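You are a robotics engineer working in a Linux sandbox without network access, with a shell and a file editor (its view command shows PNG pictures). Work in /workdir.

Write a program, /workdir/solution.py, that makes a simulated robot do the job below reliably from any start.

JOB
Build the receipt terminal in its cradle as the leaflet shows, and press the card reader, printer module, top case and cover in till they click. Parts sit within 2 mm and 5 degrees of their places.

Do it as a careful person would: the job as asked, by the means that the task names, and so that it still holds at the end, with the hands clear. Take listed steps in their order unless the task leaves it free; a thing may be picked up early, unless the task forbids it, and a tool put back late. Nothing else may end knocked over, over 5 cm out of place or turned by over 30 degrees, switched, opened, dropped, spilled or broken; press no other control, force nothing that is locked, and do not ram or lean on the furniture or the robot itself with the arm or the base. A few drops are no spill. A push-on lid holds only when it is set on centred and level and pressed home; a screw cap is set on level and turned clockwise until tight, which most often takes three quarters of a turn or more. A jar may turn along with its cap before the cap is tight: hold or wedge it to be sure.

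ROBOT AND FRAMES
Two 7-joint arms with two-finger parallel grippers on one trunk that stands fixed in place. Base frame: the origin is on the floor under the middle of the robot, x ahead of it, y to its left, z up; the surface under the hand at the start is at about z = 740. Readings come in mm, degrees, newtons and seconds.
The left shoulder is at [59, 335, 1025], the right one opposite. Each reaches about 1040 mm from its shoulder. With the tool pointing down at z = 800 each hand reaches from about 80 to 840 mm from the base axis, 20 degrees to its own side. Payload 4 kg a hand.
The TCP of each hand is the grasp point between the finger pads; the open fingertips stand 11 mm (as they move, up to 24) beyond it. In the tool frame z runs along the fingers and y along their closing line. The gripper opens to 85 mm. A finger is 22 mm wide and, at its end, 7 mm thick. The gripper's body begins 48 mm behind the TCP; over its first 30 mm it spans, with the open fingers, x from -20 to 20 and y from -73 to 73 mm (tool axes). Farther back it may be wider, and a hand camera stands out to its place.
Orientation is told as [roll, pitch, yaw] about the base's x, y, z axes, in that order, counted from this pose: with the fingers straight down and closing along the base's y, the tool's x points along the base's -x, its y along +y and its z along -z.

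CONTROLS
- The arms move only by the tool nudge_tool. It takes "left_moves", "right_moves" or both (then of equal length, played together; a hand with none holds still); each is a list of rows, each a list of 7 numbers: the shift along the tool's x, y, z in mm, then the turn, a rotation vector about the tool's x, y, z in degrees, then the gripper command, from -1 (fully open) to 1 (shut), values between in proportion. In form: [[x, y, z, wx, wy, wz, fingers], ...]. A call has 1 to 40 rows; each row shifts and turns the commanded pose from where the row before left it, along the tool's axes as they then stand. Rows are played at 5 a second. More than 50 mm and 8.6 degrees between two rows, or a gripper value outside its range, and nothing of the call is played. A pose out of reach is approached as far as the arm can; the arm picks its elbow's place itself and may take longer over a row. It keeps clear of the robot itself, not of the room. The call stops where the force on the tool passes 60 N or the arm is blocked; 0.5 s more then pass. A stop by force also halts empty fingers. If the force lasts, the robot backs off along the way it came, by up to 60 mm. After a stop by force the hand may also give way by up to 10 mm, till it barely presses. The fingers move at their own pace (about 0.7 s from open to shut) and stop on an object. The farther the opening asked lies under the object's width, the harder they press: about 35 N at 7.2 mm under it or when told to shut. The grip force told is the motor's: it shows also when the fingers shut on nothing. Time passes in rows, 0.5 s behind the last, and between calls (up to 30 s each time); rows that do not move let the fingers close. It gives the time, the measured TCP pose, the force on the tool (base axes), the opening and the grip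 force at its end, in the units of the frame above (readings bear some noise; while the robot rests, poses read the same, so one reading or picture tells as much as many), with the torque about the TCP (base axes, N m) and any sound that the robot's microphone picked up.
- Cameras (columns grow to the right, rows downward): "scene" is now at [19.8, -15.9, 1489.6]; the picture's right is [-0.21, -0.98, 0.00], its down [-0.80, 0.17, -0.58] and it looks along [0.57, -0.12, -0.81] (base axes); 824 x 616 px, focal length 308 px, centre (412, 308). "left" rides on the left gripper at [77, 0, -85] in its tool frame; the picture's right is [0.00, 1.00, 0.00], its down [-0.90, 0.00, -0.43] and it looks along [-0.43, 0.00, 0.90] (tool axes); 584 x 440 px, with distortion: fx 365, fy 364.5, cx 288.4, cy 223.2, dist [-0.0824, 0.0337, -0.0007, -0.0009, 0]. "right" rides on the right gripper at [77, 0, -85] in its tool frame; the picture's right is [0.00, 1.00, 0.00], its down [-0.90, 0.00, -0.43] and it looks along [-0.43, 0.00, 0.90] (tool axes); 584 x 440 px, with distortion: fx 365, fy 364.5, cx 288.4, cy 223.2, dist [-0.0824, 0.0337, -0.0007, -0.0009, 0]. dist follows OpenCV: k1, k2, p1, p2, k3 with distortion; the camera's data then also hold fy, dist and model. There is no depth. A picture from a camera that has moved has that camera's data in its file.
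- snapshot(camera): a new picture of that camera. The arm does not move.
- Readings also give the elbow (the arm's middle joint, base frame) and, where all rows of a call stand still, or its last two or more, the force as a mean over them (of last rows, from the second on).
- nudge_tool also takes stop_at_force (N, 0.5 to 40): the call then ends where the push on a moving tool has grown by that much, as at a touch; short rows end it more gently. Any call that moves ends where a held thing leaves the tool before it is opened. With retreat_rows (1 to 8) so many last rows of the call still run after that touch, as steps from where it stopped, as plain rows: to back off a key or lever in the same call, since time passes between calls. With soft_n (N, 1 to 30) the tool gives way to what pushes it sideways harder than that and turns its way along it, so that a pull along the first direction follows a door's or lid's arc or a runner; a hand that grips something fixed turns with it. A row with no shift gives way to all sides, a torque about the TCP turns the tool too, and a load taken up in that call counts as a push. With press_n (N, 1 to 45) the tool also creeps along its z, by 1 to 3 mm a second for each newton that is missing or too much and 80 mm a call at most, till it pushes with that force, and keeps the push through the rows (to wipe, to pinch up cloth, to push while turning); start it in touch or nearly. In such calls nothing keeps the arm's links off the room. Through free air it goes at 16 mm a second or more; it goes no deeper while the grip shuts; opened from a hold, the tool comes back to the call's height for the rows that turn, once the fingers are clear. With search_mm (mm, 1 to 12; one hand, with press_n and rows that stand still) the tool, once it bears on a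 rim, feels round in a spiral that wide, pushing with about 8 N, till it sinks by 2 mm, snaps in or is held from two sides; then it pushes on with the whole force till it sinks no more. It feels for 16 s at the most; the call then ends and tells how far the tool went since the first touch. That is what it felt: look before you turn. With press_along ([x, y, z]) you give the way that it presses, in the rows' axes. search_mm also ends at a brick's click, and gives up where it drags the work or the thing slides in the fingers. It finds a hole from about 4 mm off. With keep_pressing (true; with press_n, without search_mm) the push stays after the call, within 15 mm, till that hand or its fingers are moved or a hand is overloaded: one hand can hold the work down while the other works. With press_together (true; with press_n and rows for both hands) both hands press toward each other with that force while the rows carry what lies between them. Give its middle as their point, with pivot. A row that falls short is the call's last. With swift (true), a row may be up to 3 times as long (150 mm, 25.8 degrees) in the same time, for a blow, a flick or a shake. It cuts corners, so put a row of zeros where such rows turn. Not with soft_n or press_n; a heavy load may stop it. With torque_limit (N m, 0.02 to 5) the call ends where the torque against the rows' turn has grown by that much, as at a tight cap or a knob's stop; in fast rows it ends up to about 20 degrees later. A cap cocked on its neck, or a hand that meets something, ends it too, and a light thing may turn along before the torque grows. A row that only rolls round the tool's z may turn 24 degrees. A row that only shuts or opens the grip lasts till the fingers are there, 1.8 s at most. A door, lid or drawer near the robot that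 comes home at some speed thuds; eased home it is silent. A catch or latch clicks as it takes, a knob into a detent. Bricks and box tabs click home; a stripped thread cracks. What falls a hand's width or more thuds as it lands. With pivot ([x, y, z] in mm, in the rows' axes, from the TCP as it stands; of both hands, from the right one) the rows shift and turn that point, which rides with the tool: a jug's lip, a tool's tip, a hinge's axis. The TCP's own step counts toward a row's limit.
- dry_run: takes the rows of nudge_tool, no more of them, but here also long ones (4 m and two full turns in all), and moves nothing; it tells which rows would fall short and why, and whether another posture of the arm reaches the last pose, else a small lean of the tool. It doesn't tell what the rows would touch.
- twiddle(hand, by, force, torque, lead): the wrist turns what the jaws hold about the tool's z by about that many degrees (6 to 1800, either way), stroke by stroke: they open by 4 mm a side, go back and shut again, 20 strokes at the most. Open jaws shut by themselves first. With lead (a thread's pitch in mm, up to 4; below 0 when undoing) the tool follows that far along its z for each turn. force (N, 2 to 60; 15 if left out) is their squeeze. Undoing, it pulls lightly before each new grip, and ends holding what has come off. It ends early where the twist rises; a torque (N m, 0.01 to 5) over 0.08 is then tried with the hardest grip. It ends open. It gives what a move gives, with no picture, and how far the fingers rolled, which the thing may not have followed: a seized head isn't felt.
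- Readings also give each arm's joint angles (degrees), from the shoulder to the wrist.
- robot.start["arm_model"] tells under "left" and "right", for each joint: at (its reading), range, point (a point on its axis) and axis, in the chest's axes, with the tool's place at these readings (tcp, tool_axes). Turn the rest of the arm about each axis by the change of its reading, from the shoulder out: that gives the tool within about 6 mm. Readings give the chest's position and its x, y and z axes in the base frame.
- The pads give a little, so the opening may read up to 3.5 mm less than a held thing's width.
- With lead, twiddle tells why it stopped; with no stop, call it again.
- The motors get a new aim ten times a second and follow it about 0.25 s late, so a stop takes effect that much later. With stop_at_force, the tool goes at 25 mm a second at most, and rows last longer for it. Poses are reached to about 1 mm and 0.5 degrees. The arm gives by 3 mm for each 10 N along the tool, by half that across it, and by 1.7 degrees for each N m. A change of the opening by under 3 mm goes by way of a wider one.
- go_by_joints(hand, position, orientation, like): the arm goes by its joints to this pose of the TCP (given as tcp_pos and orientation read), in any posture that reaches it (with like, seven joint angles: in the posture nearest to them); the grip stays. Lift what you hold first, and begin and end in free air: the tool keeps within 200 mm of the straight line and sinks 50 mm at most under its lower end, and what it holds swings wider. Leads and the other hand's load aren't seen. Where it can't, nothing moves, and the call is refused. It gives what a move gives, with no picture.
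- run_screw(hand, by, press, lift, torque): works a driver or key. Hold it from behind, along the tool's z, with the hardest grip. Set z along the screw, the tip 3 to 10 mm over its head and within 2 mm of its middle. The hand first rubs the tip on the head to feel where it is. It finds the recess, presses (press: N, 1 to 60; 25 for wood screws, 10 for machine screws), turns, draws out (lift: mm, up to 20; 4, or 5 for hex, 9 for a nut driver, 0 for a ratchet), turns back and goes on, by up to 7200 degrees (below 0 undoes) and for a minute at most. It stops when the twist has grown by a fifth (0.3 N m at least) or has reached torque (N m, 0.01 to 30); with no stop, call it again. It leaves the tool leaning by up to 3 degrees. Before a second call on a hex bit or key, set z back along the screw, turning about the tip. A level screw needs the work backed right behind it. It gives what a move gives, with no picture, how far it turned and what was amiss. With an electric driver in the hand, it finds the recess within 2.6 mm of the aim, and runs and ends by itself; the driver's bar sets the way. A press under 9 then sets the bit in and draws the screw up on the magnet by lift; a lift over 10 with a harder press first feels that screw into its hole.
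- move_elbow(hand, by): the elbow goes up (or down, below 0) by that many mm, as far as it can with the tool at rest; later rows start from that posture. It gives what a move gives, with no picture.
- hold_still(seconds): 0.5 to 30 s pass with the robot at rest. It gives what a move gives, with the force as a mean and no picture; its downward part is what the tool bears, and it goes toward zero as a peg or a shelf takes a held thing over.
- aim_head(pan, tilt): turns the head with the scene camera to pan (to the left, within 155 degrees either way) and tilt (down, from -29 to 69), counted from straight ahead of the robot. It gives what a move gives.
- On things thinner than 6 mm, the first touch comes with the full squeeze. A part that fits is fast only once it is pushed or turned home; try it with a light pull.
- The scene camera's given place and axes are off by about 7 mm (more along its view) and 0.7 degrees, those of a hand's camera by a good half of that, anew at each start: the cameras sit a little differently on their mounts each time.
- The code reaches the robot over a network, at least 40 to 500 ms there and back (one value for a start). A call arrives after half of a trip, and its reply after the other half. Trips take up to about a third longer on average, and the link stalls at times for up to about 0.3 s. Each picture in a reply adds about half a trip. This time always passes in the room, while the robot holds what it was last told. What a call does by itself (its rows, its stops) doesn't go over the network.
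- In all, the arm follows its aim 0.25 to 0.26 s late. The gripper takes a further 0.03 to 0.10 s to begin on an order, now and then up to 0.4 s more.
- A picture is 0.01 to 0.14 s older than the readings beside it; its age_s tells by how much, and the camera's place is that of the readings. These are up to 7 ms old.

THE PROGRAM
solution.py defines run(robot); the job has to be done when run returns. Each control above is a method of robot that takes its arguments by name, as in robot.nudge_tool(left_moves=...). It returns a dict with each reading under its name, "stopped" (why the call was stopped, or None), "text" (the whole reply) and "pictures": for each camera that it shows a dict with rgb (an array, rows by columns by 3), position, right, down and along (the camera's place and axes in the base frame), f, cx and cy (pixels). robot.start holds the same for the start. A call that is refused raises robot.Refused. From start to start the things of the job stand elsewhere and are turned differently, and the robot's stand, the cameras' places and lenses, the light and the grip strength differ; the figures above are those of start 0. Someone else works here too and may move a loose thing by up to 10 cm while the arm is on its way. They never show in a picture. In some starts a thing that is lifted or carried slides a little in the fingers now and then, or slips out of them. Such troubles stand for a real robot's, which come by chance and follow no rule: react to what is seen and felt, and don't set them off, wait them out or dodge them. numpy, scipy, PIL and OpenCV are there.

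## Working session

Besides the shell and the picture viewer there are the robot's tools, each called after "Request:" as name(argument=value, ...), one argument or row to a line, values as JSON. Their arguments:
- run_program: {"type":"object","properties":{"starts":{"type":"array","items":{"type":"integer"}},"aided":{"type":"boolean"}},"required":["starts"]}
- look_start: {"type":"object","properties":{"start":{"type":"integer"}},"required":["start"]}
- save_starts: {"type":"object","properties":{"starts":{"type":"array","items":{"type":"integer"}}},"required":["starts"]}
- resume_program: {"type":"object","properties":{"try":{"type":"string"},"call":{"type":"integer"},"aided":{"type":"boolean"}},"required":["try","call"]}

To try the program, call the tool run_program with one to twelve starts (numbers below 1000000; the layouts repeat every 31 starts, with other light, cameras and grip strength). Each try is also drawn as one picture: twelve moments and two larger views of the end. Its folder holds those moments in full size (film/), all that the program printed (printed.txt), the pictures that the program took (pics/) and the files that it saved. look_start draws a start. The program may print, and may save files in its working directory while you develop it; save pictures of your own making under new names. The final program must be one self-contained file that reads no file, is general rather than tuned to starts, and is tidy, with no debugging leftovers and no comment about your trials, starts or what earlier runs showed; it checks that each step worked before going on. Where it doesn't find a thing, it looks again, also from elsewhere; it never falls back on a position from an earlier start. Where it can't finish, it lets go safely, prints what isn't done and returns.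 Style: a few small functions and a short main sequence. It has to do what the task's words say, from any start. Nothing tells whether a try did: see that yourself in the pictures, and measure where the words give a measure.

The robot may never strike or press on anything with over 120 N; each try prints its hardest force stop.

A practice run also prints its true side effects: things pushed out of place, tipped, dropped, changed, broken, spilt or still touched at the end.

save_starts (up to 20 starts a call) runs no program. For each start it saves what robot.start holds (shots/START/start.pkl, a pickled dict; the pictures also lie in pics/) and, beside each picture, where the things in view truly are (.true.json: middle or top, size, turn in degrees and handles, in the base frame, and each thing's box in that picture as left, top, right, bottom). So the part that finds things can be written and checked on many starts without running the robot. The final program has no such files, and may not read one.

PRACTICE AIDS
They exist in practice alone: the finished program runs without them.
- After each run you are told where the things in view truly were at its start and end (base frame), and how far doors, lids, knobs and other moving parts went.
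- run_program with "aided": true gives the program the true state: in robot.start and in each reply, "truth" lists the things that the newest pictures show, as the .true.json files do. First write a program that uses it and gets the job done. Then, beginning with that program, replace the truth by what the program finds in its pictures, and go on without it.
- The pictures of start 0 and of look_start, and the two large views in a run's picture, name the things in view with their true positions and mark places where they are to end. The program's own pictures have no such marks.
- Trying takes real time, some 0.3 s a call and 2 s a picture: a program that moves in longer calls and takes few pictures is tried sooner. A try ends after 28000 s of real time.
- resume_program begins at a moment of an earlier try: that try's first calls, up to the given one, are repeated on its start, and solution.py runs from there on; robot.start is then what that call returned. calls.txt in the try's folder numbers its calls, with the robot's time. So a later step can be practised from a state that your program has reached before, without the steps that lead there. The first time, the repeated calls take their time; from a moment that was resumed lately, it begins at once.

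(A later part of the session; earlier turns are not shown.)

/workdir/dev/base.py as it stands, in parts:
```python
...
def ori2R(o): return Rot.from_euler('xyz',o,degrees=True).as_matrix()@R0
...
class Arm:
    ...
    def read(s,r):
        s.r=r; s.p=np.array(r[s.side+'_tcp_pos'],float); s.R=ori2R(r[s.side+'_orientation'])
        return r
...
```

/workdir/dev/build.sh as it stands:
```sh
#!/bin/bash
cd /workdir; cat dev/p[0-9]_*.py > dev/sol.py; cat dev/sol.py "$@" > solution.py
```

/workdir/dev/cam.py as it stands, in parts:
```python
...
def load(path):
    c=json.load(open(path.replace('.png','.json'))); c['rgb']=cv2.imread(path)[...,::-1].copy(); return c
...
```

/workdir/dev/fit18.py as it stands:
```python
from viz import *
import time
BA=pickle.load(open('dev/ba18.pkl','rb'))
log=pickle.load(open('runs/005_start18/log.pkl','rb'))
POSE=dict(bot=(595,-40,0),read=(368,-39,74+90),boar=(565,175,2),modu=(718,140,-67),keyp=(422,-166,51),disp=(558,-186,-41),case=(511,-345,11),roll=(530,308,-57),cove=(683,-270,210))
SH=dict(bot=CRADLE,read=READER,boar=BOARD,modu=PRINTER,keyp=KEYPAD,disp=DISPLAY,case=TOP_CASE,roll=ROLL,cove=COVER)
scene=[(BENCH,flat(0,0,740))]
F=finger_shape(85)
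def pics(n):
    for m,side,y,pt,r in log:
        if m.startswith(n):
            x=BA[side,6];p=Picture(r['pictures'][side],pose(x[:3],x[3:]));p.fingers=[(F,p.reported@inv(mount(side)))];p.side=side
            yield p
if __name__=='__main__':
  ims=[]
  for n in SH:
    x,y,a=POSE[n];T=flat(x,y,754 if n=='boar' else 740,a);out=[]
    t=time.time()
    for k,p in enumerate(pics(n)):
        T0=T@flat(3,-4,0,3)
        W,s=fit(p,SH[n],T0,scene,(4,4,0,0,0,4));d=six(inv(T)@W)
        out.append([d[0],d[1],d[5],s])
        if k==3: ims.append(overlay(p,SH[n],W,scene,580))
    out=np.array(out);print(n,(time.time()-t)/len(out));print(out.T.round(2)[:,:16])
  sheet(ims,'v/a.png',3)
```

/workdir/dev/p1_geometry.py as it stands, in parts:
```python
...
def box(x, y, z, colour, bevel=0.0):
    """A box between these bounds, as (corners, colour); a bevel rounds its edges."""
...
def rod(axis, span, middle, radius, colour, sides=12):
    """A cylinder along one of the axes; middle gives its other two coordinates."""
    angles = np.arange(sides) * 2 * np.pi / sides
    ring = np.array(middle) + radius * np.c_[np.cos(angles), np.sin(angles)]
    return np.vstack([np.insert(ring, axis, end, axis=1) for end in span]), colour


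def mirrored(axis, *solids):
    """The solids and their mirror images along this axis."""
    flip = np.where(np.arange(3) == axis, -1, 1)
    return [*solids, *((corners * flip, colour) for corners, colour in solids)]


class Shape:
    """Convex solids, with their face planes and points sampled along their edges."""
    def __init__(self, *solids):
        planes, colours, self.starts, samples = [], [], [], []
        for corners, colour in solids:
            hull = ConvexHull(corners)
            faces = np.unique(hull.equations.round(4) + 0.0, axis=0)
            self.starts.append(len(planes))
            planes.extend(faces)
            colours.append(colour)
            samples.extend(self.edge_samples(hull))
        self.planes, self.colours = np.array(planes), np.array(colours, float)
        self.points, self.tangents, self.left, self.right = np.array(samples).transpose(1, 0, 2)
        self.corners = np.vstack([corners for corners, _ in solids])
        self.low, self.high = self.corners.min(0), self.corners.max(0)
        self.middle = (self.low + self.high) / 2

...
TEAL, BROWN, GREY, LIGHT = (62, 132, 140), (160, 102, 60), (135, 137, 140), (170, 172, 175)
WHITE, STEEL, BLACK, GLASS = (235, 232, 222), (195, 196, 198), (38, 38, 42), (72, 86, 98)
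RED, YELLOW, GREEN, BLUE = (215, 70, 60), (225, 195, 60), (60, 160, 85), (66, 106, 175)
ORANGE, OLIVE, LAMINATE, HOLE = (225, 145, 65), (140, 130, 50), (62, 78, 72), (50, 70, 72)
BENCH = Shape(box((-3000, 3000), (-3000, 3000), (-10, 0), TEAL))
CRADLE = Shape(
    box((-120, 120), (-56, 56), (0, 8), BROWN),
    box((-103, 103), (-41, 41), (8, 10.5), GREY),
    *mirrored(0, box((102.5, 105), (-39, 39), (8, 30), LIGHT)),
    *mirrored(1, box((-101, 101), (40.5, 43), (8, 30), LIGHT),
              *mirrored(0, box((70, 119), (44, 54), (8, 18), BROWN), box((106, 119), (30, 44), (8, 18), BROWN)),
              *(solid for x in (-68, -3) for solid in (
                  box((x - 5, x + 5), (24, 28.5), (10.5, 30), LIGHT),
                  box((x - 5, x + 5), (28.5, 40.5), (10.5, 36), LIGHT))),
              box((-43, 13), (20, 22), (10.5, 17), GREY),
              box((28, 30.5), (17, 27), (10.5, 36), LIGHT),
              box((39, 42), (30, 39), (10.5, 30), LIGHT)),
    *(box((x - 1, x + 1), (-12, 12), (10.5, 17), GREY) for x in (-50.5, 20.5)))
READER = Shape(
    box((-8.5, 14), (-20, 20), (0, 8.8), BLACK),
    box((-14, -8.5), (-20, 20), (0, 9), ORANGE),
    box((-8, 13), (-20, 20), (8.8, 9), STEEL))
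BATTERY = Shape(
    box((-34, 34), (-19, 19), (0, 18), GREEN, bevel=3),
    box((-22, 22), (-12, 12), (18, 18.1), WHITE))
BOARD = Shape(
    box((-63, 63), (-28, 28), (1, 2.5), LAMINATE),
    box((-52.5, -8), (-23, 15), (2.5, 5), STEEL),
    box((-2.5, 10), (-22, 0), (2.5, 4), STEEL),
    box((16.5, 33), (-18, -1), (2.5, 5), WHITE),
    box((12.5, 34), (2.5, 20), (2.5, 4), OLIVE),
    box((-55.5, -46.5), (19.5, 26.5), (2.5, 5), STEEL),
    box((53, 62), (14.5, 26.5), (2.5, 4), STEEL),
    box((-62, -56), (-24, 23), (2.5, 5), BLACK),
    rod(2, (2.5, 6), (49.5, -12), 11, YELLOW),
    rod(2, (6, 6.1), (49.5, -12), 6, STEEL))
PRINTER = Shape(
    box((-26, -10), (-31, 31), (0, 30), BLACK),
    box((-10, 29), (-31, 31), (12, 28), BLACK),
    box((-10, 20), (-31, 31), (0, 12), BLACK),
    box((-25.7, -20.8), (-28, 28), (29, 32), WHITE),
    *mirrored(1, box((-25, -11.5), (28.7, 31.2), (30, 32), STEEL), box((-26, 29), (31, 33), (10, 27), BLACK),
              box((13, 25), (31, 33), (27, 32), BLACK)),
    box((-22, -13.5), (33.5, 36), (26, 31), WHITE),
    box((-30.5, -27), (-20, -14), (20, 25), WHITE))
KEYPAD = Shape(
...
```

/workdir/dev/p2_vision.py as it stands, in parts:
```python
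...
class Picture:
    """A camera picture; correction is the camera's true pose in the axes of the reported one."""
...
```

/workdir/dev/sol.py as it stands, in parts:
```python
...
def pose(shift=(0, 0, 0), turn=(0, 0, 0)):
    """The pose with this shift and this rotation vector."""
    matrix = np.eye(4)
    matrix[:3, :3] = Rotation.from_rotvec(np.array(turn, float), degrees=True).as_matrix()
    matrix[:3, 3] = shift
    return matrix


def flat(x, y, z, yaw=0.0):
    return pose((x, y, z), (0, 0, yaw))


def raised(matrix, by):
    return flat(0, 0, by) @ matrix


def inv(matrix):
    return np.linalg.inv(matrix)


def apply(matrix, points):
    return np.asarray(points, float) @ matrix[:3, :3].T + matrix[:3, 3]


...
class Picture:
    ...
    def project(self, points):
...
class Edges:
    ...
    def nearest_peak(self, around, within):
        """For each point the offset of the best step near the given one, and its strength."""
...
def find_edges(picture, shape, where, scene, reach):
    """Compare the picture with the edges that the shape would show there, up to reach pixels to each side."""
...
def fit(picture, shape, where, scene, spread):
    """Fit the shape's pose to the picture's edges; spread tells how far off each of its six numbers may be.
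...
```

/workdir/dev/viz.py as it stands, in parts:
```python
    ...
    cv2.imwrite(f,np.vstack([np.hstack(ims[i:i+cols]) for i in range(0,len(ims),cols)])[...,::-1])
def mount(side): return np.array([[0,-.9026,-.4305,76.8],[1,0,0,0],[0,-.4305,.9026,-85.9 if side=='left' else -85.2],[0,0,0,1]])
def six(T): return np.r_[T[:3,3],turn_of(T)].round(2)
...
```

View /workdir/v/a.png

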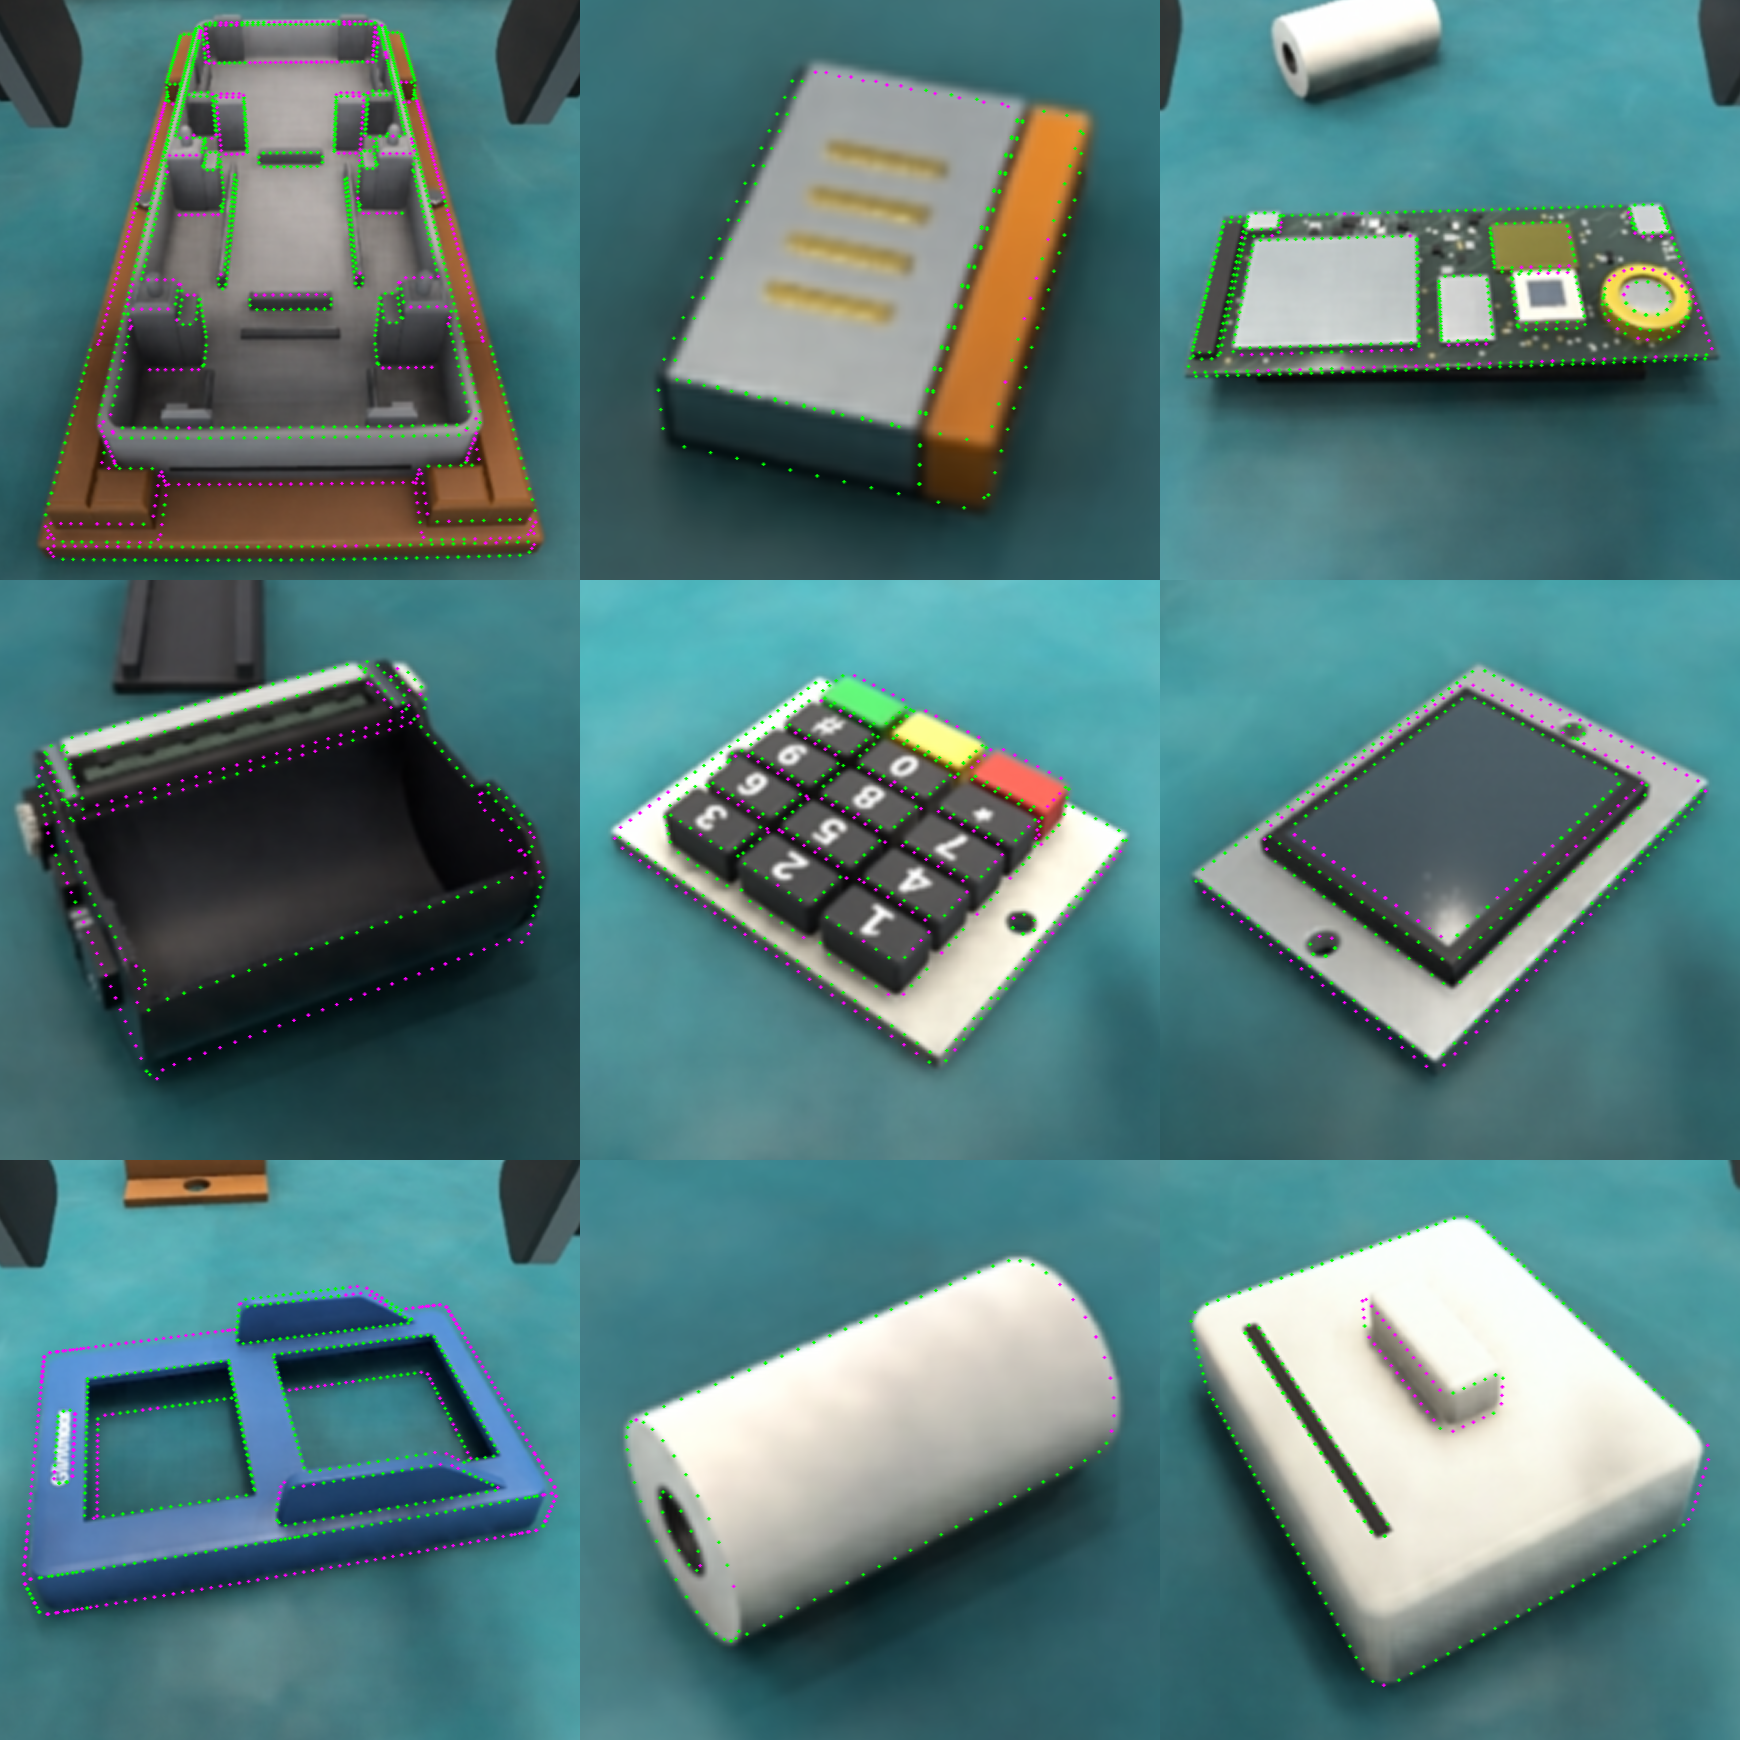

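```bash
cd /workdir; cat > dev/joint18.py <<'E'
from fit18 import *
import sol
def joint(P,T,C,names,rounds=3,zfree=True):
    sides=sorted(C)
    for it in range(rounds):
        obs=[]
        for n in names:
            for p in P[n]:
                p.pose=p.reported@C[p.side]
                W,s=fit(p,SH[n],T[n],scene,(1.5,1.5,1.5,0,0,.5)) if it==0 else (T[n],1)
                e=find_edges(p,SH[n],W,scene,4)
                if e is None: continue
                f,st=e.nearest_peak(np.zeros(len(e.points)),1.3);k=st>.2
                obs.append((n,p,e.points[k],e.pixels[k]+f[k,None]*e.normals[k],e.normals[k],st[k]*min(1,(200/k.sum())**.5)))
        def unpack(x):
            C2={s:C[s]@pose(x[6*i:6*i+3],x[6*i+3:6*i+6]) for i,s in enumerate(sides)};o=6*len(sides)
            T2={n:T[n]@flat(*x[o+4*i:o+4*i+4]) for i,n in enumerate(names)}
            return C2,T2
        def res(x):
            C2,T2=unpack(x);r=[]
            for n,p,pts,uv,nr,w in obs:
                p.pose=p.reported@C2[p.side]
                r.append(w*np.sum((p.project(apply(T2[n],pts))-uv)*nr,1))
            return np.concatenate(r)
        s=least_squares(res,np.zeros(6*len(sides)+4*len(names)),loss='cauchy',f_scale=.3,diff_step=None,max_nfev=12)
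        C,T=unpack(s.x)
        print(it,np.median(abs(s.fun)),{k:six(v) for k,v in C.items()})
    for n in names:
        for p in P[n]: p.pose=p.reported@C[p.side]
        print(n,six(T[n]))
    return C,T
def per_edge(shape,views,minn=12):
    # group the residuals by model edge and solve the two offsets across it
    G={}
    for p,W,sc in views:
        e=find_edges(p,shape,W,sc,5)
        if e is None: continue
        f,st=e.nearest_peak(np.zeros(len(e.points)),2.5)
        J=np.array([np.sum((p.project(apply(W,e.points+d))-e.pixels)*e.normals,1) for d in np.eye(3)]).T
        for q,j,ff,s in zip(e.points,J,f,st):
            i=np.argmin(np.abs(shape.points-q).sum(1));t=np.abs(shape.tangents[i]);ax=t.argmax()
            if t[ax]<.999: continue
            key=('xyz'[ax],)+tuple(np.delete(q,ax).round(1));G.setdefault(key,[]).append((*np.delete(j,ax),ff,s))
    out=[]
    for k in sorted(G):
        a=np.array(G[k])
        if len(a)<minn: continue
        x=np.zeros(2)
        for it in range(8):
            r=a[:,2]-a[:,:2]@x;w=a[:,3]/(1+(r/(1 if it<3 else .5))**2);A=a[:,:2].T*w
            x=np.linalg.solve(A@a[:,:2]+.5*np.eye(2),A@a[:,2])
        out.append(f"{k[0]}({k[1]:g},{k[2]:g})->({k[1]+x[0]:.1f},{k[2]+x[1]:.1f}) n{len(a)} s{np.median(a[:,3]):.1f} r{np.median(abs(r)):.1f}")
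    return out
if __name__=='__main__':
    P={n:list(pics(n)) for n in SH};T={n:flat(*POSE[n][:2],754 if n=='boar' else 740,POSE[n][2]) for n in SH}
    T['boar']=raised(T['boar'],1)
    C={s:pose(BA[s,6][:3],BA[s,6][3:]) for s in('left','right')}
    C,T=joint(P,T,C,list(SH))
    pickle.dump((C,T),open('dev/joint18.pkl','wb'))
E
time python3 dev/joint18.py
```

```text
0 0.22776547794354868 {'left': array([-1.01, -0.24, -8.77, -0.38, -0.38,  0.44]), 'right': array([-1.37,  0.46, -9.83,  0.12,  0.03,  0.39])}
1 0.22125643419121532 {'left': array([-0.97, -0.17, -8.72, -0.37, -0.39,  0.45]), 'right': array([-1.37,  0.51, -9.84,  0.14,  0.03,  0.4 ])}
2 0.22127354115259343 {'left': array([-0.95, -0.17, -8.71, -0.37, -0.39,  0.45]), 'right': array([-1.38,  0.49, -9.82,  0.14,  0.03,  0.4 ])}
bot [595.51 -39.69 740.51   0.     0.     0.04]
read [368.33 -38.27 741.94   0.     0.   163.73]
boar [565.12 175.12 755.91   0.     0.     1.93]
modu [718.13 140.04 740.3    0.     0.   -66.79]
keyp [ 422.23 -166.05  741.22    0.      0.     50.71]
disp [ 559.07 -186.1   741.96    0.      0.    -40.54]
case [ 511.46 -345.01  739.42    0.      0.     11.01]
roll [530.35 308.19 741.21   0.     0.   -57.07]
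cove [ 683.55 -269.32  739.83   -0.     -0.   -150.11]
real	0m50.739s
user	1m8.578s
sys	0m5.969s
```

```bash
cd /workdir; cat > dev/edges18.py <<'E'
from joint18 import *
C,T=pickle.load(open('dev/joint18.pkl','rb'))
for n in sys.argv[1:]:
    P=list(pics(n))
    for p in P: p.pose=p.reported@C[p.side]
    print('==',n,six(T[n]))
    o=per_edge(SH[n],[(p,T[n],scene) for p in P],40 if n!='bot' else 250)
    for i in range(0,len(o),3): print(' | '.join(o[i:i+3]))
E
python3 dev/edges18.py read disp cove bot
```

```text
== read [368.33 -38.27 741.94   0.     0.   163.73]
x(-20,8.8)->(-20.1,8.9) n88 s0.9 r0.3 | x(-20,9)->(-20.1,9.0) n80 s0.9 r0.3 | x(20,8.8)->(20.1,8.9) n88 s0.9 r0.2
x(20,9)->(20.1,8.9) n80 s0.8 r0.2 | y(-14,9)->(-14.2,8.8) n128 s0.8 r0.2 | y(-8.5,8.8)->(-8.0,8.9) n128 s0.8 r0.1
y(-8.5,9)->(-8.0,8.9) n128 s0.8 r0.1 | y(-8,9)->(-8.0,8.9) n128 s0.8 r0.1 | y(13,9)->(12.8,8.9) n128 s0.9 r0.2
y(14,8.8)->(13.8,10.0) n128 s0.7 r0.5
== disp [ 559.07 -186.1   741.96    0.      0.    -40.54]
x(-38,0)->(-37.1,0.6) n44 s0.8 r0.0 | x(-38,3)->(-38.2,3.4) n176 s0.9 r0.1 | x(-26.7,9.4)->(-26.7,8.7) n136 s0.9 r0.5
x(-23.7,9.5)->(-23.9,8.2) n120 s0.7 r0.3 | x(23.7,9.5)->(23.9,8.5) n120 s0.7 r0.4 | x(26.7,9.4)->(26.7,9.2) n136 s0.9 r0.4
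x(38,0)->(36.9,0.5) n44 s0.8 r0.0 | x(38,3)->(38.2,3.7) n176 s0.9 r0.2 | y(-28,0)->(-26.9,0.9) n60 s0.8 r0.4
y(-28,3)->(-27.9,3.2) n240 s0.9 r0.1 | y(-21.5,3)->(-21.6,3.4) n42 s0.9 r0.1 | y(-21.5,9.4)->(-21.5,9.6) n168 s0.9 r0.4
y(-18.5,9.5)->(-18.4,8.4) n152 s0.7 r0.5 | y(18.5,9.5)->(18.5,8.5) n152 s0.7 r0.3 | y(21.5,3)->(21.4,2.6) n42 s0.9 r0.1
y(21.5,9.4)->(21.5,8.3) n168 s0.9 r0.6 | y(28,0)->(26.8,0.9) n60 s0.8 r0.1 | y(28,3)->(27.8,3.2) n240 s0.9 r0.2
== cove [ 683.55 -269.32  739.83   -0.     -0.   -150.11]
x(-43,22)->(-43.0,22.8) n130 s0.9 r0.1 | x(42.1,24.1)->(43.3,23.4) n52 s0.9 r0.1 | x(43,22)->(43.1,22.7) n130 s0.9 r0.2
y(-35.5,3)->(-35.4,1.4) n64 s0.7 r0.3 | y(-35.5,22)->(-35.7,21.5) n128 s0.9 r0.1 | y(-34.6,24.1)->(-35.1,23.8) n64 s0.9 r0.1
y(-27.2,25)->(-27.1,24.9) n48 s0.9 r0.0 | y(-27.2,25.1)->(-27.2,25.0) n192 s0.9 r0.1 | y(-24.2,25)->(-24.2,24.9) n144 s0.9 r0.2
y(-24.2,25.1)->(-24.2,24.9) n192 s0.9 r0.1 | y(34.6,24.1)->(34.6,24.0) n64 s0.9 r0.1 | y(35.5,22)->(35.5,21.2) n128 s0.9 r0.1
== bot [595.51 -39.69 740.51   0.     0.     0.04]
x(-56,0)->(-55.3,-4.4) n326 s0.4 r0.7 | x(-56,8)->(-57.7,8.5) n1613 s0.7 r0.4 | x(-54,18)->(-54.6,18.0) n740 s0.7 r0.8
x(-43,30)->(-42.8,30.1) n2237 s0.8 r0.4 | x(-40.5,30)->(-40.5,29.9) n2013 s0.8 r0.4 | x(-20,10.5)->(-19.5,11.4) n451 s0.8 r0.3
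x(-20,17)->(-20.2,16.3) n436 s0.8 r0.4 | x(20,10.5)->(19.5,11.3) n354 s0.8 r0.3 | x(20,17)->(20.0,16.1) n343 s0.7 r0.4
x(40.5,30)->(40.5,30.1) n2029 s0.8 r0.4 | x(43,8)->(43.1,9.8) n309 s0.4 r0.3 | x(43,30)->(42.9,30.0) n2252 s0.8 r0.3
x(54,18)->(54.6,18.2) n698 s0.7 r0.8 | x(56,0)->(56.8,-0.5) n323 s0.4 r3.3 | x(56,8)->(57.8,8.1) n1657 s0.7 r0.3
y(-120,8)->(-120.0,7.5) n411 s0.7 r0.4 | y(-119,18)->(-116.9,17.1) n284 s0.7 r1.0 | y(-105,30)->(-104.8,30.2) n651 s0.8 r0.5
y(-102.5,30)->(-102.7,30.1) n668 s0.8 r0.5 | y(-63,10.5)->(-63.2,11.3) n346 s0.7 r0.6 | y(-63,36)->(-62.9,34.9) n281 s0.7 r0.6
y(-8,36)->(-8.0,34.8) n298 s0.7 r0.5 | y(2,36)->(1.9,34.9) n303 s0.7 r0.5 | y(28,36)->(28.3,35.1) n256 s0.6 r0.8
y(30.5,36)->(30.0,34.0) n256 s0.7 r0.7 | y(102.5,30)->(102.6,30.0) n594 s0.7 r0.5 | y(105,30)->(104.8,30.3) n589 s0.8 r0.5
y(119,18)->(116.4,17.7) n250 s0.7 r0.9 | y(120,8)->(119.8,8.4) n380 s0.7 r0.2 | z(28,-17)->(27.9,-16.7) n250 s0.8 r0.4
```

```bash
cd /workdir; cat > dev/intr18.py <<'E'
from joint18 import *
C,T=pickle.load(open('dev/joint18.pkl','rb'))
for n in ['read','keyp','disp','roll','boar','bot']:
  P=list(pics(n))
  for side in ('left','right'):
    obs=[]
    for p in P:
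        if p.side!=side: continue
        p.pose=p.reported@C[side]
        e=find_edges(p,SH[n],T[n],scene,4)
        f,st=e.nearest_peak(np.zeros(len(e.points)),1.3);k=st>.2
        obs.append((p,e.points[k],e.pixels[k]+f[k,None]*e.normals[k],e.normals[k],st[k]))
    if not obs: continue
    K0=obs[0][0].lens.copy()
    def res(x):
        r=[]
        for p,pts,uv,nr,w in obs:
            p.pose=p.reported@C[side]@pose(x[:3],x[3:6]);p.lens=K0.copy()
            if len(x)>10: p.lens[0,0]+=x[10];p.lens[1,1]+=x[10]
            r.append(w*np.sum((p.project(apply(T[n]@flat(*x[6:10]),pts))-uv)*nr,1))
        return np.concatenate(r)
    for m in (10,11):
        s=least_squares(res,np.zeros(m),loss='cauchy',f_scale=.3)
        print(n,side,np.median(abs(s.fun)).round(3),six(C[side]@pose(s.x[:3],s.x[3:6])),six(T[n]@flat(*s.x[6:10]))[:3],s.x[10:].round(1))
E
python3 dev/intr18.py
```

```text
read left 0.327 [ 0.23  0.25 -8.79 -0.24 -0.79  0.76] [368.33 -38.27 741.95] []
read left 0.327 [ 0.2  -0.83  6.81 -0.64 -0.87  0.96] [368.34 -38.27 742.02] [-32.1]
keyp right 0.418 [-1.82  0.29 -9.36  0.1   0.14  0.61] [ 422.26 -166.07  741.21] []
keyp right 0.436 [ -1.88   0.91 -16.95   0.28   0.16   0.54] [ 422.25 -166.07  741.06] [15.3]
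disp right 0.332 [-1.69  1.07 -9.76  0.35  0.12  1.02] [ 559.08 -186.1   741.9 ] []
disp right 0.347 [ -1.22   1.83 -21.54   0.56  -0.05   1.24] [ 559.07 -186.1   741.67] [24.1]
roll left 0.148 [ 0.1  -0.19 -8.34 -0.41 -0.75  0.94] [530.36 308.19 741.34] []
roll left 0.149 [ 0.12 -0.26 -7.49 -0.43 -0.77  0.95] [530.36 308.19 741.35] [-1.8]
boar left 0.329 [ -0.37   1.45 -10.73  -0.    -0.61   0.87] [565.08 175.13 756.27] []
boar left 0.321 [-0.39  1.28 -6.49 -0.05 -0.61  0.83] [565.09 175.13 756.36] [-7.6]
bot left 0.356 [-0.93  0.02 -9.19 -0.36 -0.4   0.41] [595.35 -39.78 741.02] []
bot left 0.355 [-0.92 -0.11 -9.87 -0.39 -0.4   0.41] [595.35 -39.78 740.97] [1.4]
bot right 0.37 [-1.54  0.24 -9.66  0.08  0.07  0.39] [595.73 -39.58 740.07] []
bot right 0.37 [-1.54  0.24 -9.65  0.08  0.07  0.39] [595.73 -39.58 740.07] [-0.]
```

```bash
cd /workdir; python3 - <<'E'
import sys,re; sys.path.insert(0,'dev')
from viz import *
from base import ori2R
log=pickle.load(open('runs/005_start18/log.pkl','rb'))
rows=[]
for l in open('runs/005_start18/printed.txt'):
    m=re.match(r'(\w+) go .*-> \[(.*?)\] \[(.*?)\]',l)
    if m: rows.append((m[1],np.array(m[2].split(),float),np.array(m[3].split(','),float)))
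for side in('left','right'):
    A=[];b=[]
    for n,s,y,pt,r in log:
        if s!=side: continue
        p=Picture(r['pictures'][s]);tool=p.reported@inv(mount(s))
        c=min((q for q in rows if q[0]==s),key=lambda q:np.linalg.norm(q[1]-tool[:3,3])+100*np.abs(ori2R(q[2])-tool[:3,:3]).sum())
        A.append(np.c_[tool[:3,:3],np.eye(3)]);b.append(p.reported[:3,3]-c[1])
    A=np.vstack(A);b=np.concatenate(b)
    for k in (3,6):
        x=np.linalg.lstsq(A[:,:k],b,rcond=None)[0];print(side,x.round(2),np.std((b-A[:,:k]@x).reshape(-1,3),0).round(2))
E
```

```text
left [ 76.97   0.03 -85.68] [0.42 0.45 0.41]
left [ 76.94   0.03 -84.6    0.23   0.09   1.17] [0.29 0.38 0.42]
right [ 76.83   0.04 -84.85] [0.26 0.47 0.35]
right [ 76.83   0.04 -84.83   0.75   0.27   0.05] [0.26 0.47 0.35]
```

```bash
cd /workdir; python3 - <<'E'
import sys,re; sys.path.insert(0,'dev')
from viz import *
from base import ori2R
for s in list(range(12))+[18,31,32]:
    r=pickle.load(open(f'shots/{s}/start.pkl','rb'));o=[]
    for side in('left','right'):
        c=r['pictures'][side];R=ori2R(r[side+'_orientation'])
        o.append((c['position']-r[side+'_tcp_pos']-R@[77,0,-85]).round(1))
        m=r['arm_model'][side]
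        o.append((np.array(r['chest position'])+np.array(r['chest axes']).T@m['tcp']-r[side+'_tcp_pos']).round(1))
    print(s,*o,r['chest position'])
E
```

```text
0 [ 0.  -0.4  1.2] [ 0.  -0.1  0. ] [-0.1 -0.6  0. ] [0.1 0.1 0. ] [-0.0, -0.0, 1024.9]
1 [0.  0.1 1.5] [ 0.1 -0.   0.1] [-0.7  0.   0.3] [0.3 0.1 0. ] [0.1, 0.1, 1024.8]
2 [0.3 0.2 0.9] [ 0.   0.3 -0.1] [ 0.1 -0.8  0.1] [-0.   0.2  0. ] [-0.1, 0.1, 1024.9]
3 [-0.1  0.   0.7] [-0.4 -0.1  0.1] [-0.5 -0.3 -0.4] [-0.1 -0.   0. ] [-0.1, -0.1, 1024.9]
4 [-0.   0.3  1.2] [-0.2 -0.   0.1] [-0.4  0.6  0.1] [-0.2 -0.2  0. ] [-0.1, -0.1, 1024.8]
5 [0.4 0.2 1.4] [-0.2  0.2  0.1] [ 1.  -0.2 -0.1] [-0.2 -0.   0. ] [-0.2, 0.0, 1024.8]
6 [0.  0.1 1. ] [0.2 0.1 0. ] [0.6 0.5 0.2] [0.4 0.  0.2] [0.2, -0.0, 1024.9]
7 [0.4 0.1 0.7] [ 0.1  0.  -0.3] [-0.3 -0.3  0.1] [ 0.  -0.2 -0.2] [0.0, -0.1, 1024.6]
8 [-0.1 -0.2  0.9] [-0.2 -0.2  0.4] [ 0.8 -0.4  0. ] [ 0.1 -0.2  0.2] [0.0, -0.1, 1025.0]
9 [-0.1  0.1  1.4] [-0.   0.   0.2] [-0.5  0.1  0.6] [ 0.1 -0.2  0.3] [0.0, -0.0, 1024.9]
10 [0.  0.1 0.6] [0.  0.1 0. ] [ 0.2  0.5 -0.1] [ 0.1 -0.2  0. ] [-0.0, -0.0, 1024.8]
11 [0.1 0.2 0.9] [ 0.   0.2 -0.2] [-0.5 -0.3 -0.3] [ 0.   0.  -0.2] [-0.0, 0.1, 1024.8]
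18 [0.3 0.  1. ] [ 0.   0.  -0.1] [0.8 0.  0.3] [ 0.2  0.  -0.1] [0.1, 0.0, 1024.6]
31 [ 0.4 -0.2  1.2] [-0.1 -0.  -0.2] [0.5 0.5 0.2] [-0.2 -0.   0.1] [-0.1, 0.1, 1024.8]
32 [ 0.3 -0.1  0.5] [ 0.1 -0.1 -0.2] [0.6 0.5 0. ] [0.2 0.1 0. ] [0.1, 0.0, 1024.8]
```

```bash
cd /workdir; python3 - <<'E'
s=open('dev/p1_geometry.py').read()
s=s.replace("""        self.points, self.tangents, self.left, self.right = np.array(samples).transpose(1, 0, 2)
""","""        samples = np.array(samples)
        self.points, self.tangents, self.left, self.right = samples[np.abs(samples[:, 0, 2]) > 0.5].transpose(1, 0, 2)
""")
a=s.index("CRADLE = Shape(")
s=s[:a]+'''CRADLE = Shape(
    box((-120, 120), (-57.7, 57.7), (0, 8), BROWN),
    box((-103, 103), (-41, 41), (8, 11), GREY),
    *mirrored(0, box((102.6, 104.8), (-39, 39), (8, 30), LIGHT)),
    *mirrored(1, box((-101, 101), (40.5, 42.9), (8, 30), LIGHT),
              *mirrored(0, box((70, 116.7), (44, 54.6), (8, 18), BROWN), box((106, 116.7), (31, 44), (8, 18), BROWN)),
              *(solid for x in (-68, -3) for solid in (
                  box((x - 5, x + 5), (24, 28.5), (11, 30), LIGHT),
                  box((x - 5, x + 5), (28.5, 40.5), (11, 35), LIGHT))),
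              box((-43, 13), (19.7, 22), (11, 16.5), GREY),
              box((28, 30.2), (17, 27), (11, 35), LIGHT),
              box((39, 42), (30, 39), (11, 30), LIGHT)),
    *(box((x - 1, x + 1), (-12, 12), (11, 16.5), GREY) for x in (-50.5, 20.5)))
READER = Shape(
    box((-8, 14), (-20, 20), (0, 9.2), BLACK),
    box((-14, -8), (-20, 20), (0, 9.4), ORANGE),
    box((-7.7, 13), (-20, 20), (9.2, 9.4), STEEL))
BATTERY = Shape(
    box((-34, 34), (-19, 19), (0, 18), GREEN, bevel=3),
    box((-22, 22), (-12, 12), (18, 18.1), WHITE))
BOARD = Shape(
    box((-63, 63), (-28, 28), (0, 2.5), LAMINATE),
    box((-52.5, -8), (-23, 15), (2.5, 6), STEEL),
    box((-2.5, 10), (-22, 0), (2.5, 5), STEEL),
    box((16.5, 33), (-18, -1), (2.5, 6), WHITE),
    box((12.5, 34), (2.5, 20), (2.5, 5), OLIVE),
    box((-55.5, -46.5), (19.5, 26.5), (2.5, 6), STEEL),
    box((53, 62), (14.5, 26.5), (2.5, 5), STEEL),
    box((-62, -56), (-24, 23), (2.5, 6), BLACK),
    rod(2, (2.5, 6.4), (49.5, -12), 11, YELLOW),
    rod(2, (6.4, 6.5), (49.5, -12), 6, STEEL))
PRINTER = Shape(
    box((-26, 20), (-31, 31), (0, 28), BLACK),
    box((20, 29), (-31, 31), (12, 28), BLACK),
    box((-25.7, -20.8), (-28, 28), (28, 31.5), WHITE),
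    *mirrored(1, box((-25, -11.5), (28.7, 31.2), (30, 31.5), STEEL), box((-26, 29), (31, 33), (12, 27), BLACK),
              box((13, 25), (31, 33), (27, 31.5), BLACK), box((-26, -10), (31, 33), (27, 31.5), BLACK)),
    box((-22, -13.5), (33.5, 36), (26, 31), WHITE),
    box((-30.5, -27), (-20, -14), (20, 25), WHITE))
KEYPAD = Shape(
    box((-30, 30), (-38, 38), (0, 4), WHITE),
    *mirrored(1, rod(2, (4, 4.1), (0, 34), 2.4, HOLE, 6)),
    box((-15, 25.7), (-26.5, 26.5), (4, 13), BLACK),
    *(box((-25.7, -16.3), (y - 8.2, y + 8.2), (4, 13), colour) for y, colour in ((18.3, RED), (0, YELLOW), (-18.3, GREEN))))
DISPLAY = Shape(
    box((-28, 28), (-38, 38), (0, 5), STEEL),
    *mirrored(1, rod(2, (5, 5.1), (0, 34), 2.4, HOLE, 6)),
    box((-21.5, 21.5), (-26.7, 26.7), (5, 10), BLACK),
    box((-18.5, 18.5), (-23.9, 23.9), (10, 10.1), GLASS))
TOP_CASE = Shape(
    *mirrored(0, box((62, 69.5), (-43, 43), (0, 16.5), BLUE, bevel=2.5)),
    *(box(x, (-30, 30), (14, 16.5), BLUE) for x in ((-65, -59.5), (-4.5, 10), (55, 65))),
    *mirrored(1, box((-69.5, 69.5), (36, 43), (0, 16.5), BLUE, bevel=2.5), box((-65, 65), (27.5, 39), (14, 16.5), BLUE),
              (np.array([(x, y, z) for y in (35, 39) for x, z in ((-55, 16), (-37, 31), (4, 31), (6, 16))]), BLUE)))
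ROLL = Shape(rod(1, (-28.5, 28.5), (0, 15), 15, WHITE, 32), rod(1, (-28.6, 28.6), (0, 15), 5.5, BLACK))
COVER = Shape(
    box((-35.5, 35.5), (-43, 43), (0, 24.7), WHITE, bevel=3),
    box((-27.2, -24.2), (-30, 30), (24.7, 24.8), BLACK),
    box((-6, 6), (-16, 16), (24.7, 35), WHITE, bevel=1.5))
'''
open('dev/p1_geometry.py','w').write(s)
s=open('dev/fit18.py').read()
s=s.replace("p=Picture(r['pictures'][side],","c=dict(r['pictures'][side]);c['position']=c['position']-dict(left=[.23,.09,1.17],right=[.75,.27,.05])[side];p=Picture(c,")
open('dev/fit18.py','w').write(s)
s=open('dev/viz.py').read()
s=s.replace("76.8]","77]").replace("-85.9 if side=='left' else -85.2","-85")
open('dev/viz.py','w').write(s)
s=open('dev/joint18.py').read()
s=s.replace("flat(*x[o+4*i:o+4*i+4])","flat(*x[o+4*i:o+4*i+4]*[1,1,0,1])").replace("    T['boar']=raised(T['boar'],1)\n","")
open('dev/joint18.py','w').write(s)
E
dev/build.sh; python3 dev/joint18.py;  python3 dev/edges18.py read keyp disp boar modu case cove | sed 's/ s0\.[0-9]//g; s/ | /|/g'
```

```text
0 0.1651590754630301 {'left': array([-0.84, -0.23, -9.13, -0.42, -0.43,  0.42]), 'right': array([-1.41, -0.1 , -9.26, -0.01,  0.04,  0.39])}
1 0.16330766153449786 {'left': array([-0.85, -0.27, -9.14, -0.43, -0.43,  0.42]), 'right': array([-1.43, -0.1 , -9.27, -0.01,  0.05,  0.39])}
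2 0.16302470231912342 {'left': array([-0.84, -0.27, -9.14, -0.43, -0.43,  0.41]), 'right': array([-1.43, -0.1 , -9.27, -0.01,  0.05,  0.39])}
bot [595.03 -39.85 740.     0.     0.     0.06]
read [368.24 -38.41 740.     0.     0.   163.75]
boar [564.78 175.02 754.     0.     0.     1.91]
modu [717.91 140.07 740.     0.     0.   -66.74]
keyp [ 421.5  -166.34  740.      0.      0.     50.72]
disp [ 558.34 -186.38  740.      0.      0.    -40.51]
case [ 510.78 -345.25  740.      0.      0.     11.03]
roll [530.14 308.05 740.     0.     0.   -57.09]
cove [ 682.79 -269.64  740.     -0.     -0.   -150.1 ]
== read [368.24 -38.41 740.     0.     0.   163.75]
x(-20,9.2)->(-20.2,9.7) n88 r0.3|x(-20,9.4)->(-20.1,9.8) n80 r0.3|x(20,9.2)->(20.1,9.8) n88 r0.1
x(20,9.4)->(20.1,9.7) n80 r0.2|y(-14,9.4)->(-14.1,9.7) n128 r0.2|y(-8,9.2)->(-7.9,9.8) n128 r0.2
y(-8,9.4)->(-7.8,9.8) n128 r0.2|y(-7.7,9.4)->(-7.9,9.8) n128 r0.2|y(13,9.4)->(13.0,9.8) n128 r0.2
y(14,9.2)->(14.1,8.6) n128 r0.5
== keyp [ 421.5  -166.34  740.      0.      0.     50.72]
x(-38,4)->(-38.1,4.4) n192 r0.1|x(-26.5,4)->(-25.8,3.5) n40 r0.2|x(-26.5,13)->(-26.7,12.9) n160 r0.3
x(26.5,4)->(26.3,4.6) n40 r0.2|x(26.5,13)->(26.7,12.7) n160 r0.2|x(38,4)->(38.1,4.4) n192 r0.1
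y(-30,4)->(-29.9,4.1) n193 r0.1|y(-25.7,13)->(-25.7,12.8) n144 r0.2|y(-16.3,4)->(-16.5,3.4) n72 r0.6
y(-16.3,13)->(-16.8,13.0) n144 r0.3|y(-15,13)->(-15.1,14.5) n168 r0.4|y(25.7,4)->(25.3,4.5) n42 r0.1
y(25.7,13)->(25.6,13.7) n168 r0.4|y(30,4)->(30.0,4.2) n193 r0.1
== disp [ 558.34 -186.38  740.      0.      0.    -40.51]
x(-38,5)->(-38.1,5.2) n176 r0.1|x(-26.7,10)->(-26.9,9.1) n135 r0.2|x(-23.9,10.1)->(-23.9,10.0) n120 r0.4
x(23.9,10.1)->(23.9,10.2) n120 r0.4|x(26.7,10)->(26.9,9.3) n136 r0.2|x(38,5)->(38.1,5.5) n176 r0.1
y(-28,5)->(-27.9,5.0) n240 r0.1|y(-21.5,5)->(-21.7,5.4) n42 r0.1|y(-21.5,10)->(-21.7,9.0) n168 r0.3
y(-18.5,10.1)->(-18.4,10.2) n152 r0.3|y(18.5,10.1)->(18.5,10.2) n152 r0.4|y(21.5,5)->(21.4,4.7) n42 r0.1
y(21.5,10)->(21.5,9.7) n168 r0.6|y(28,5)->(27.8,5.1) n240 r0.1
== boar [564.78 175.02 754.     0.     0.     1.91]
x(-28,2.5)->(-27.9,3.0) n398 r0.4|x(-23,6)->(-22.7,6.2) n144 r0.4|x(-22,5)->(-21.8,5.2) n40 r0.3
x(-18,6)->(-17.9,7.3) n48 r0.2|x(-1,6)->(-0.8,7.2) n48 r0.2|x(0,5)->(-0.1,5.1) n40 r0.2
x(2.5,2.5)->(2.5,3.7) n40 r0.3|x(2.5,5)->(2.4,4.7) n64 r0.3|x(15,6)->(14.8,6.1) n144 r0.3
x(20,5)->(20.0,4.7) n64 r0.2|x(28,2.5)->(28.0,3.1) n392 r0.3|y(-63,2.5)->(-62.8,3.2) n59 r0.3
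y(-62,6)->(-61.2,6.2) n152 r0.2|y(-56,2.5)->(-55.9,3.1) n109 r0.2|y(-56,6)->(-56.2,5.9) n152 r0.2
y(-52.5,6)->(-51.6,6.4) n120 r0.2|y(-8,2.5)->(-8.4,1.9) n105 r0.2|y(-8,6)->(-8.1,6.1) n120 r0.3
y(-2.5,5)->(-2.5,5.4) n72 r0.2|y(10,5)->(10.2,5.2) n72 r0.3|y(12.5,2.5)->(12.8,3.1) n49 r0.2
y(12.5,5)->(12.6,4.9) n56 r0.2|y(16.5,2.5)->(16.7,3.7) n49 r0.2|y(16.5,6)->(16.4,7.3) n56 r0.2
y(33,6)->(32.4,7.3) n56 r0.1|y(34,5)->(34.2,4.7) n56 r0.2|y(53,5)->(52.5,5.2) n40 r0.2
y(62,5)->(61.3,5.4) n40 r0.2|y(63,2.5)->(63.5,3.2) n161 r0.3
== modu [717.91 140.07 740.     0.     0.   -66.74]
x(-33,12)->(-33.5,12.2) n48 r2.4|x(-33,27)->(-32.8,28.0) n87 r1.4|x(-33,31.5)->(-33.0,32.0) n87 r0.5
x(-31.2,31.5)->(-31.0,31.3) n40 r0.3|x(-31,31.5)->(-31.0,31.7) n63 r0.4|x(-28.7,31.5)->(-28.8,31.1) n40 r0.2
x(28.7,31.5)->(28.7,30.8) n40 r0.2|x(31,28)->(31.7,28.6) n43 r0.6|x(31,31.5)->(31.1,31.5) n73 r0.2
x(31.2,31.5)->(31.1,31.3) n40 r0.1|x(33,27)->(32.9,27.6) n112 r1.4|x(33,31.5)->(33.0,32.2) n87 r0.4
y(-26,28)->(-25.7,26.8) n105 r0.3|y(-25.7,28)->(-25.6,26.6) n66 r0.1|y(-25.7,31.5)->(-25.7,31.2) n171 r0.2
y(-20.8,28)->(-21.1,28.5) n110 r0.4|y(-20.8,31.5)->(-20.8,31.3) n176 r0.1|y(29,28)->(29.1,27.1) n200 r0.3
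z(-26,31)->(-25.7,31.0) n48 r1.3
== case [ 510.78 -345.25  740.      0.      0.     11.03]
x(-43,14)->(-42.9,13.2) n275 r0.3|x(-42.2,0.8)->(-42.8,0.4) n55 r0.3|x(-42.2,15.8)->(-42.4,15.4) n61 r0.1
x(-39,31)->(-38.7,31.4) n112 r0.4|x(-36.8,0.8)->(-37.9,2.0) n42 r2.6|x(-35,16)->(-35.1,16.0) n91 r0.2
x(-35,31)->(-35.4,31.2) n124 r0.2|x(-27.5,14)->(-28.2,15.3) n234 r0.2|x(-27.5,16.5)->(-28.0,16.1) n304 r0.1
x(27.5,14)->(28.0,15.6) n232 r0.1|x(27.5,16.5)->(27.9,16.2) n303 r0.1|x(35,16)->(35.0,16.1) n90 r0.2
x(35,31)->(35.3,31.4) n122 r0.3|x(36.8,0.8)->(37.8,1.9) n42 r0.9|x(39,31)->(38.7,31.3) n112 r0.3
x(42.2,0.8)->(42.7,0.5) n55 r0.2|x(42.2,15.8)->(42.1,15.8) n64 r0.1|x(43,14)->(42.8,13.7) n275 r0.4
y(-69.5,14)->(-69.3,13.9) n170 r0.2|y(-68.8,15.8)->(-68.0,16.1) n68 r0.0|y(-62.8,0.8)->(-61.1,-0.6) n45 r0.8
y(-62,2.5)->(-63.3,3.5) n118 r0.3|y(-59.5,14)->(-60.4,14.4) n65 r0.1|y(-59.5,16.5)->(-59.9,16.2) n176 r0.2
y(-4.5,14)->(-4.8,16.3) n64 r0.1|y(-4.5,16.5)->(-4.7,16.3) n174 r0.2|y(10,14)->(10.3,16.6) n43 r0.1
y(10,16.5)->(10.0,16.3) n176 r0.2|y(55,14)->(56.1,13.9) n129 r0.2|y(55,16.5)->(55.5,16.4) n176 r0.1
y(68.8,15.8)->(68.7,16.0) n68 r0.1|y(69.5,14)->(69.6,13.7) n170 r0.2
== cove [ 682.79 -269.64  740.     -0.     -0.   -150.1 ]
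x(-43,21.7)->(-42.9,22.6) n130 r0.1|x(42.1,23.8)->(43.1,23.0) n52 r0.1|x(43,21.7)->(42.9,22.5) n130 r0.2
y(-35.5,3)->(-35.4,1.5) n64 r0.2|y(-35.5,21.7)->(-35.7,20.9) n128 r0.1|y(-34.6,23.8)->(-35.0,23.6) n64 r0.0
y(-27.2,24.7)->(-27.2,24.9) n48 r0.0|y(-27.2,24.8)->(-27.2,24.6) n192 r0.1|y(-24.2,24.7)->(-24.2,24.5) n144 r0.1
y(-24.2,24.8)->(-24.2,24.6) n192 r0.1|y(34.6,23.8)->(34.4,23.8) n64 r0.1|y(35.5,21.7)->(35.4,20.5) n128 r0.1
```

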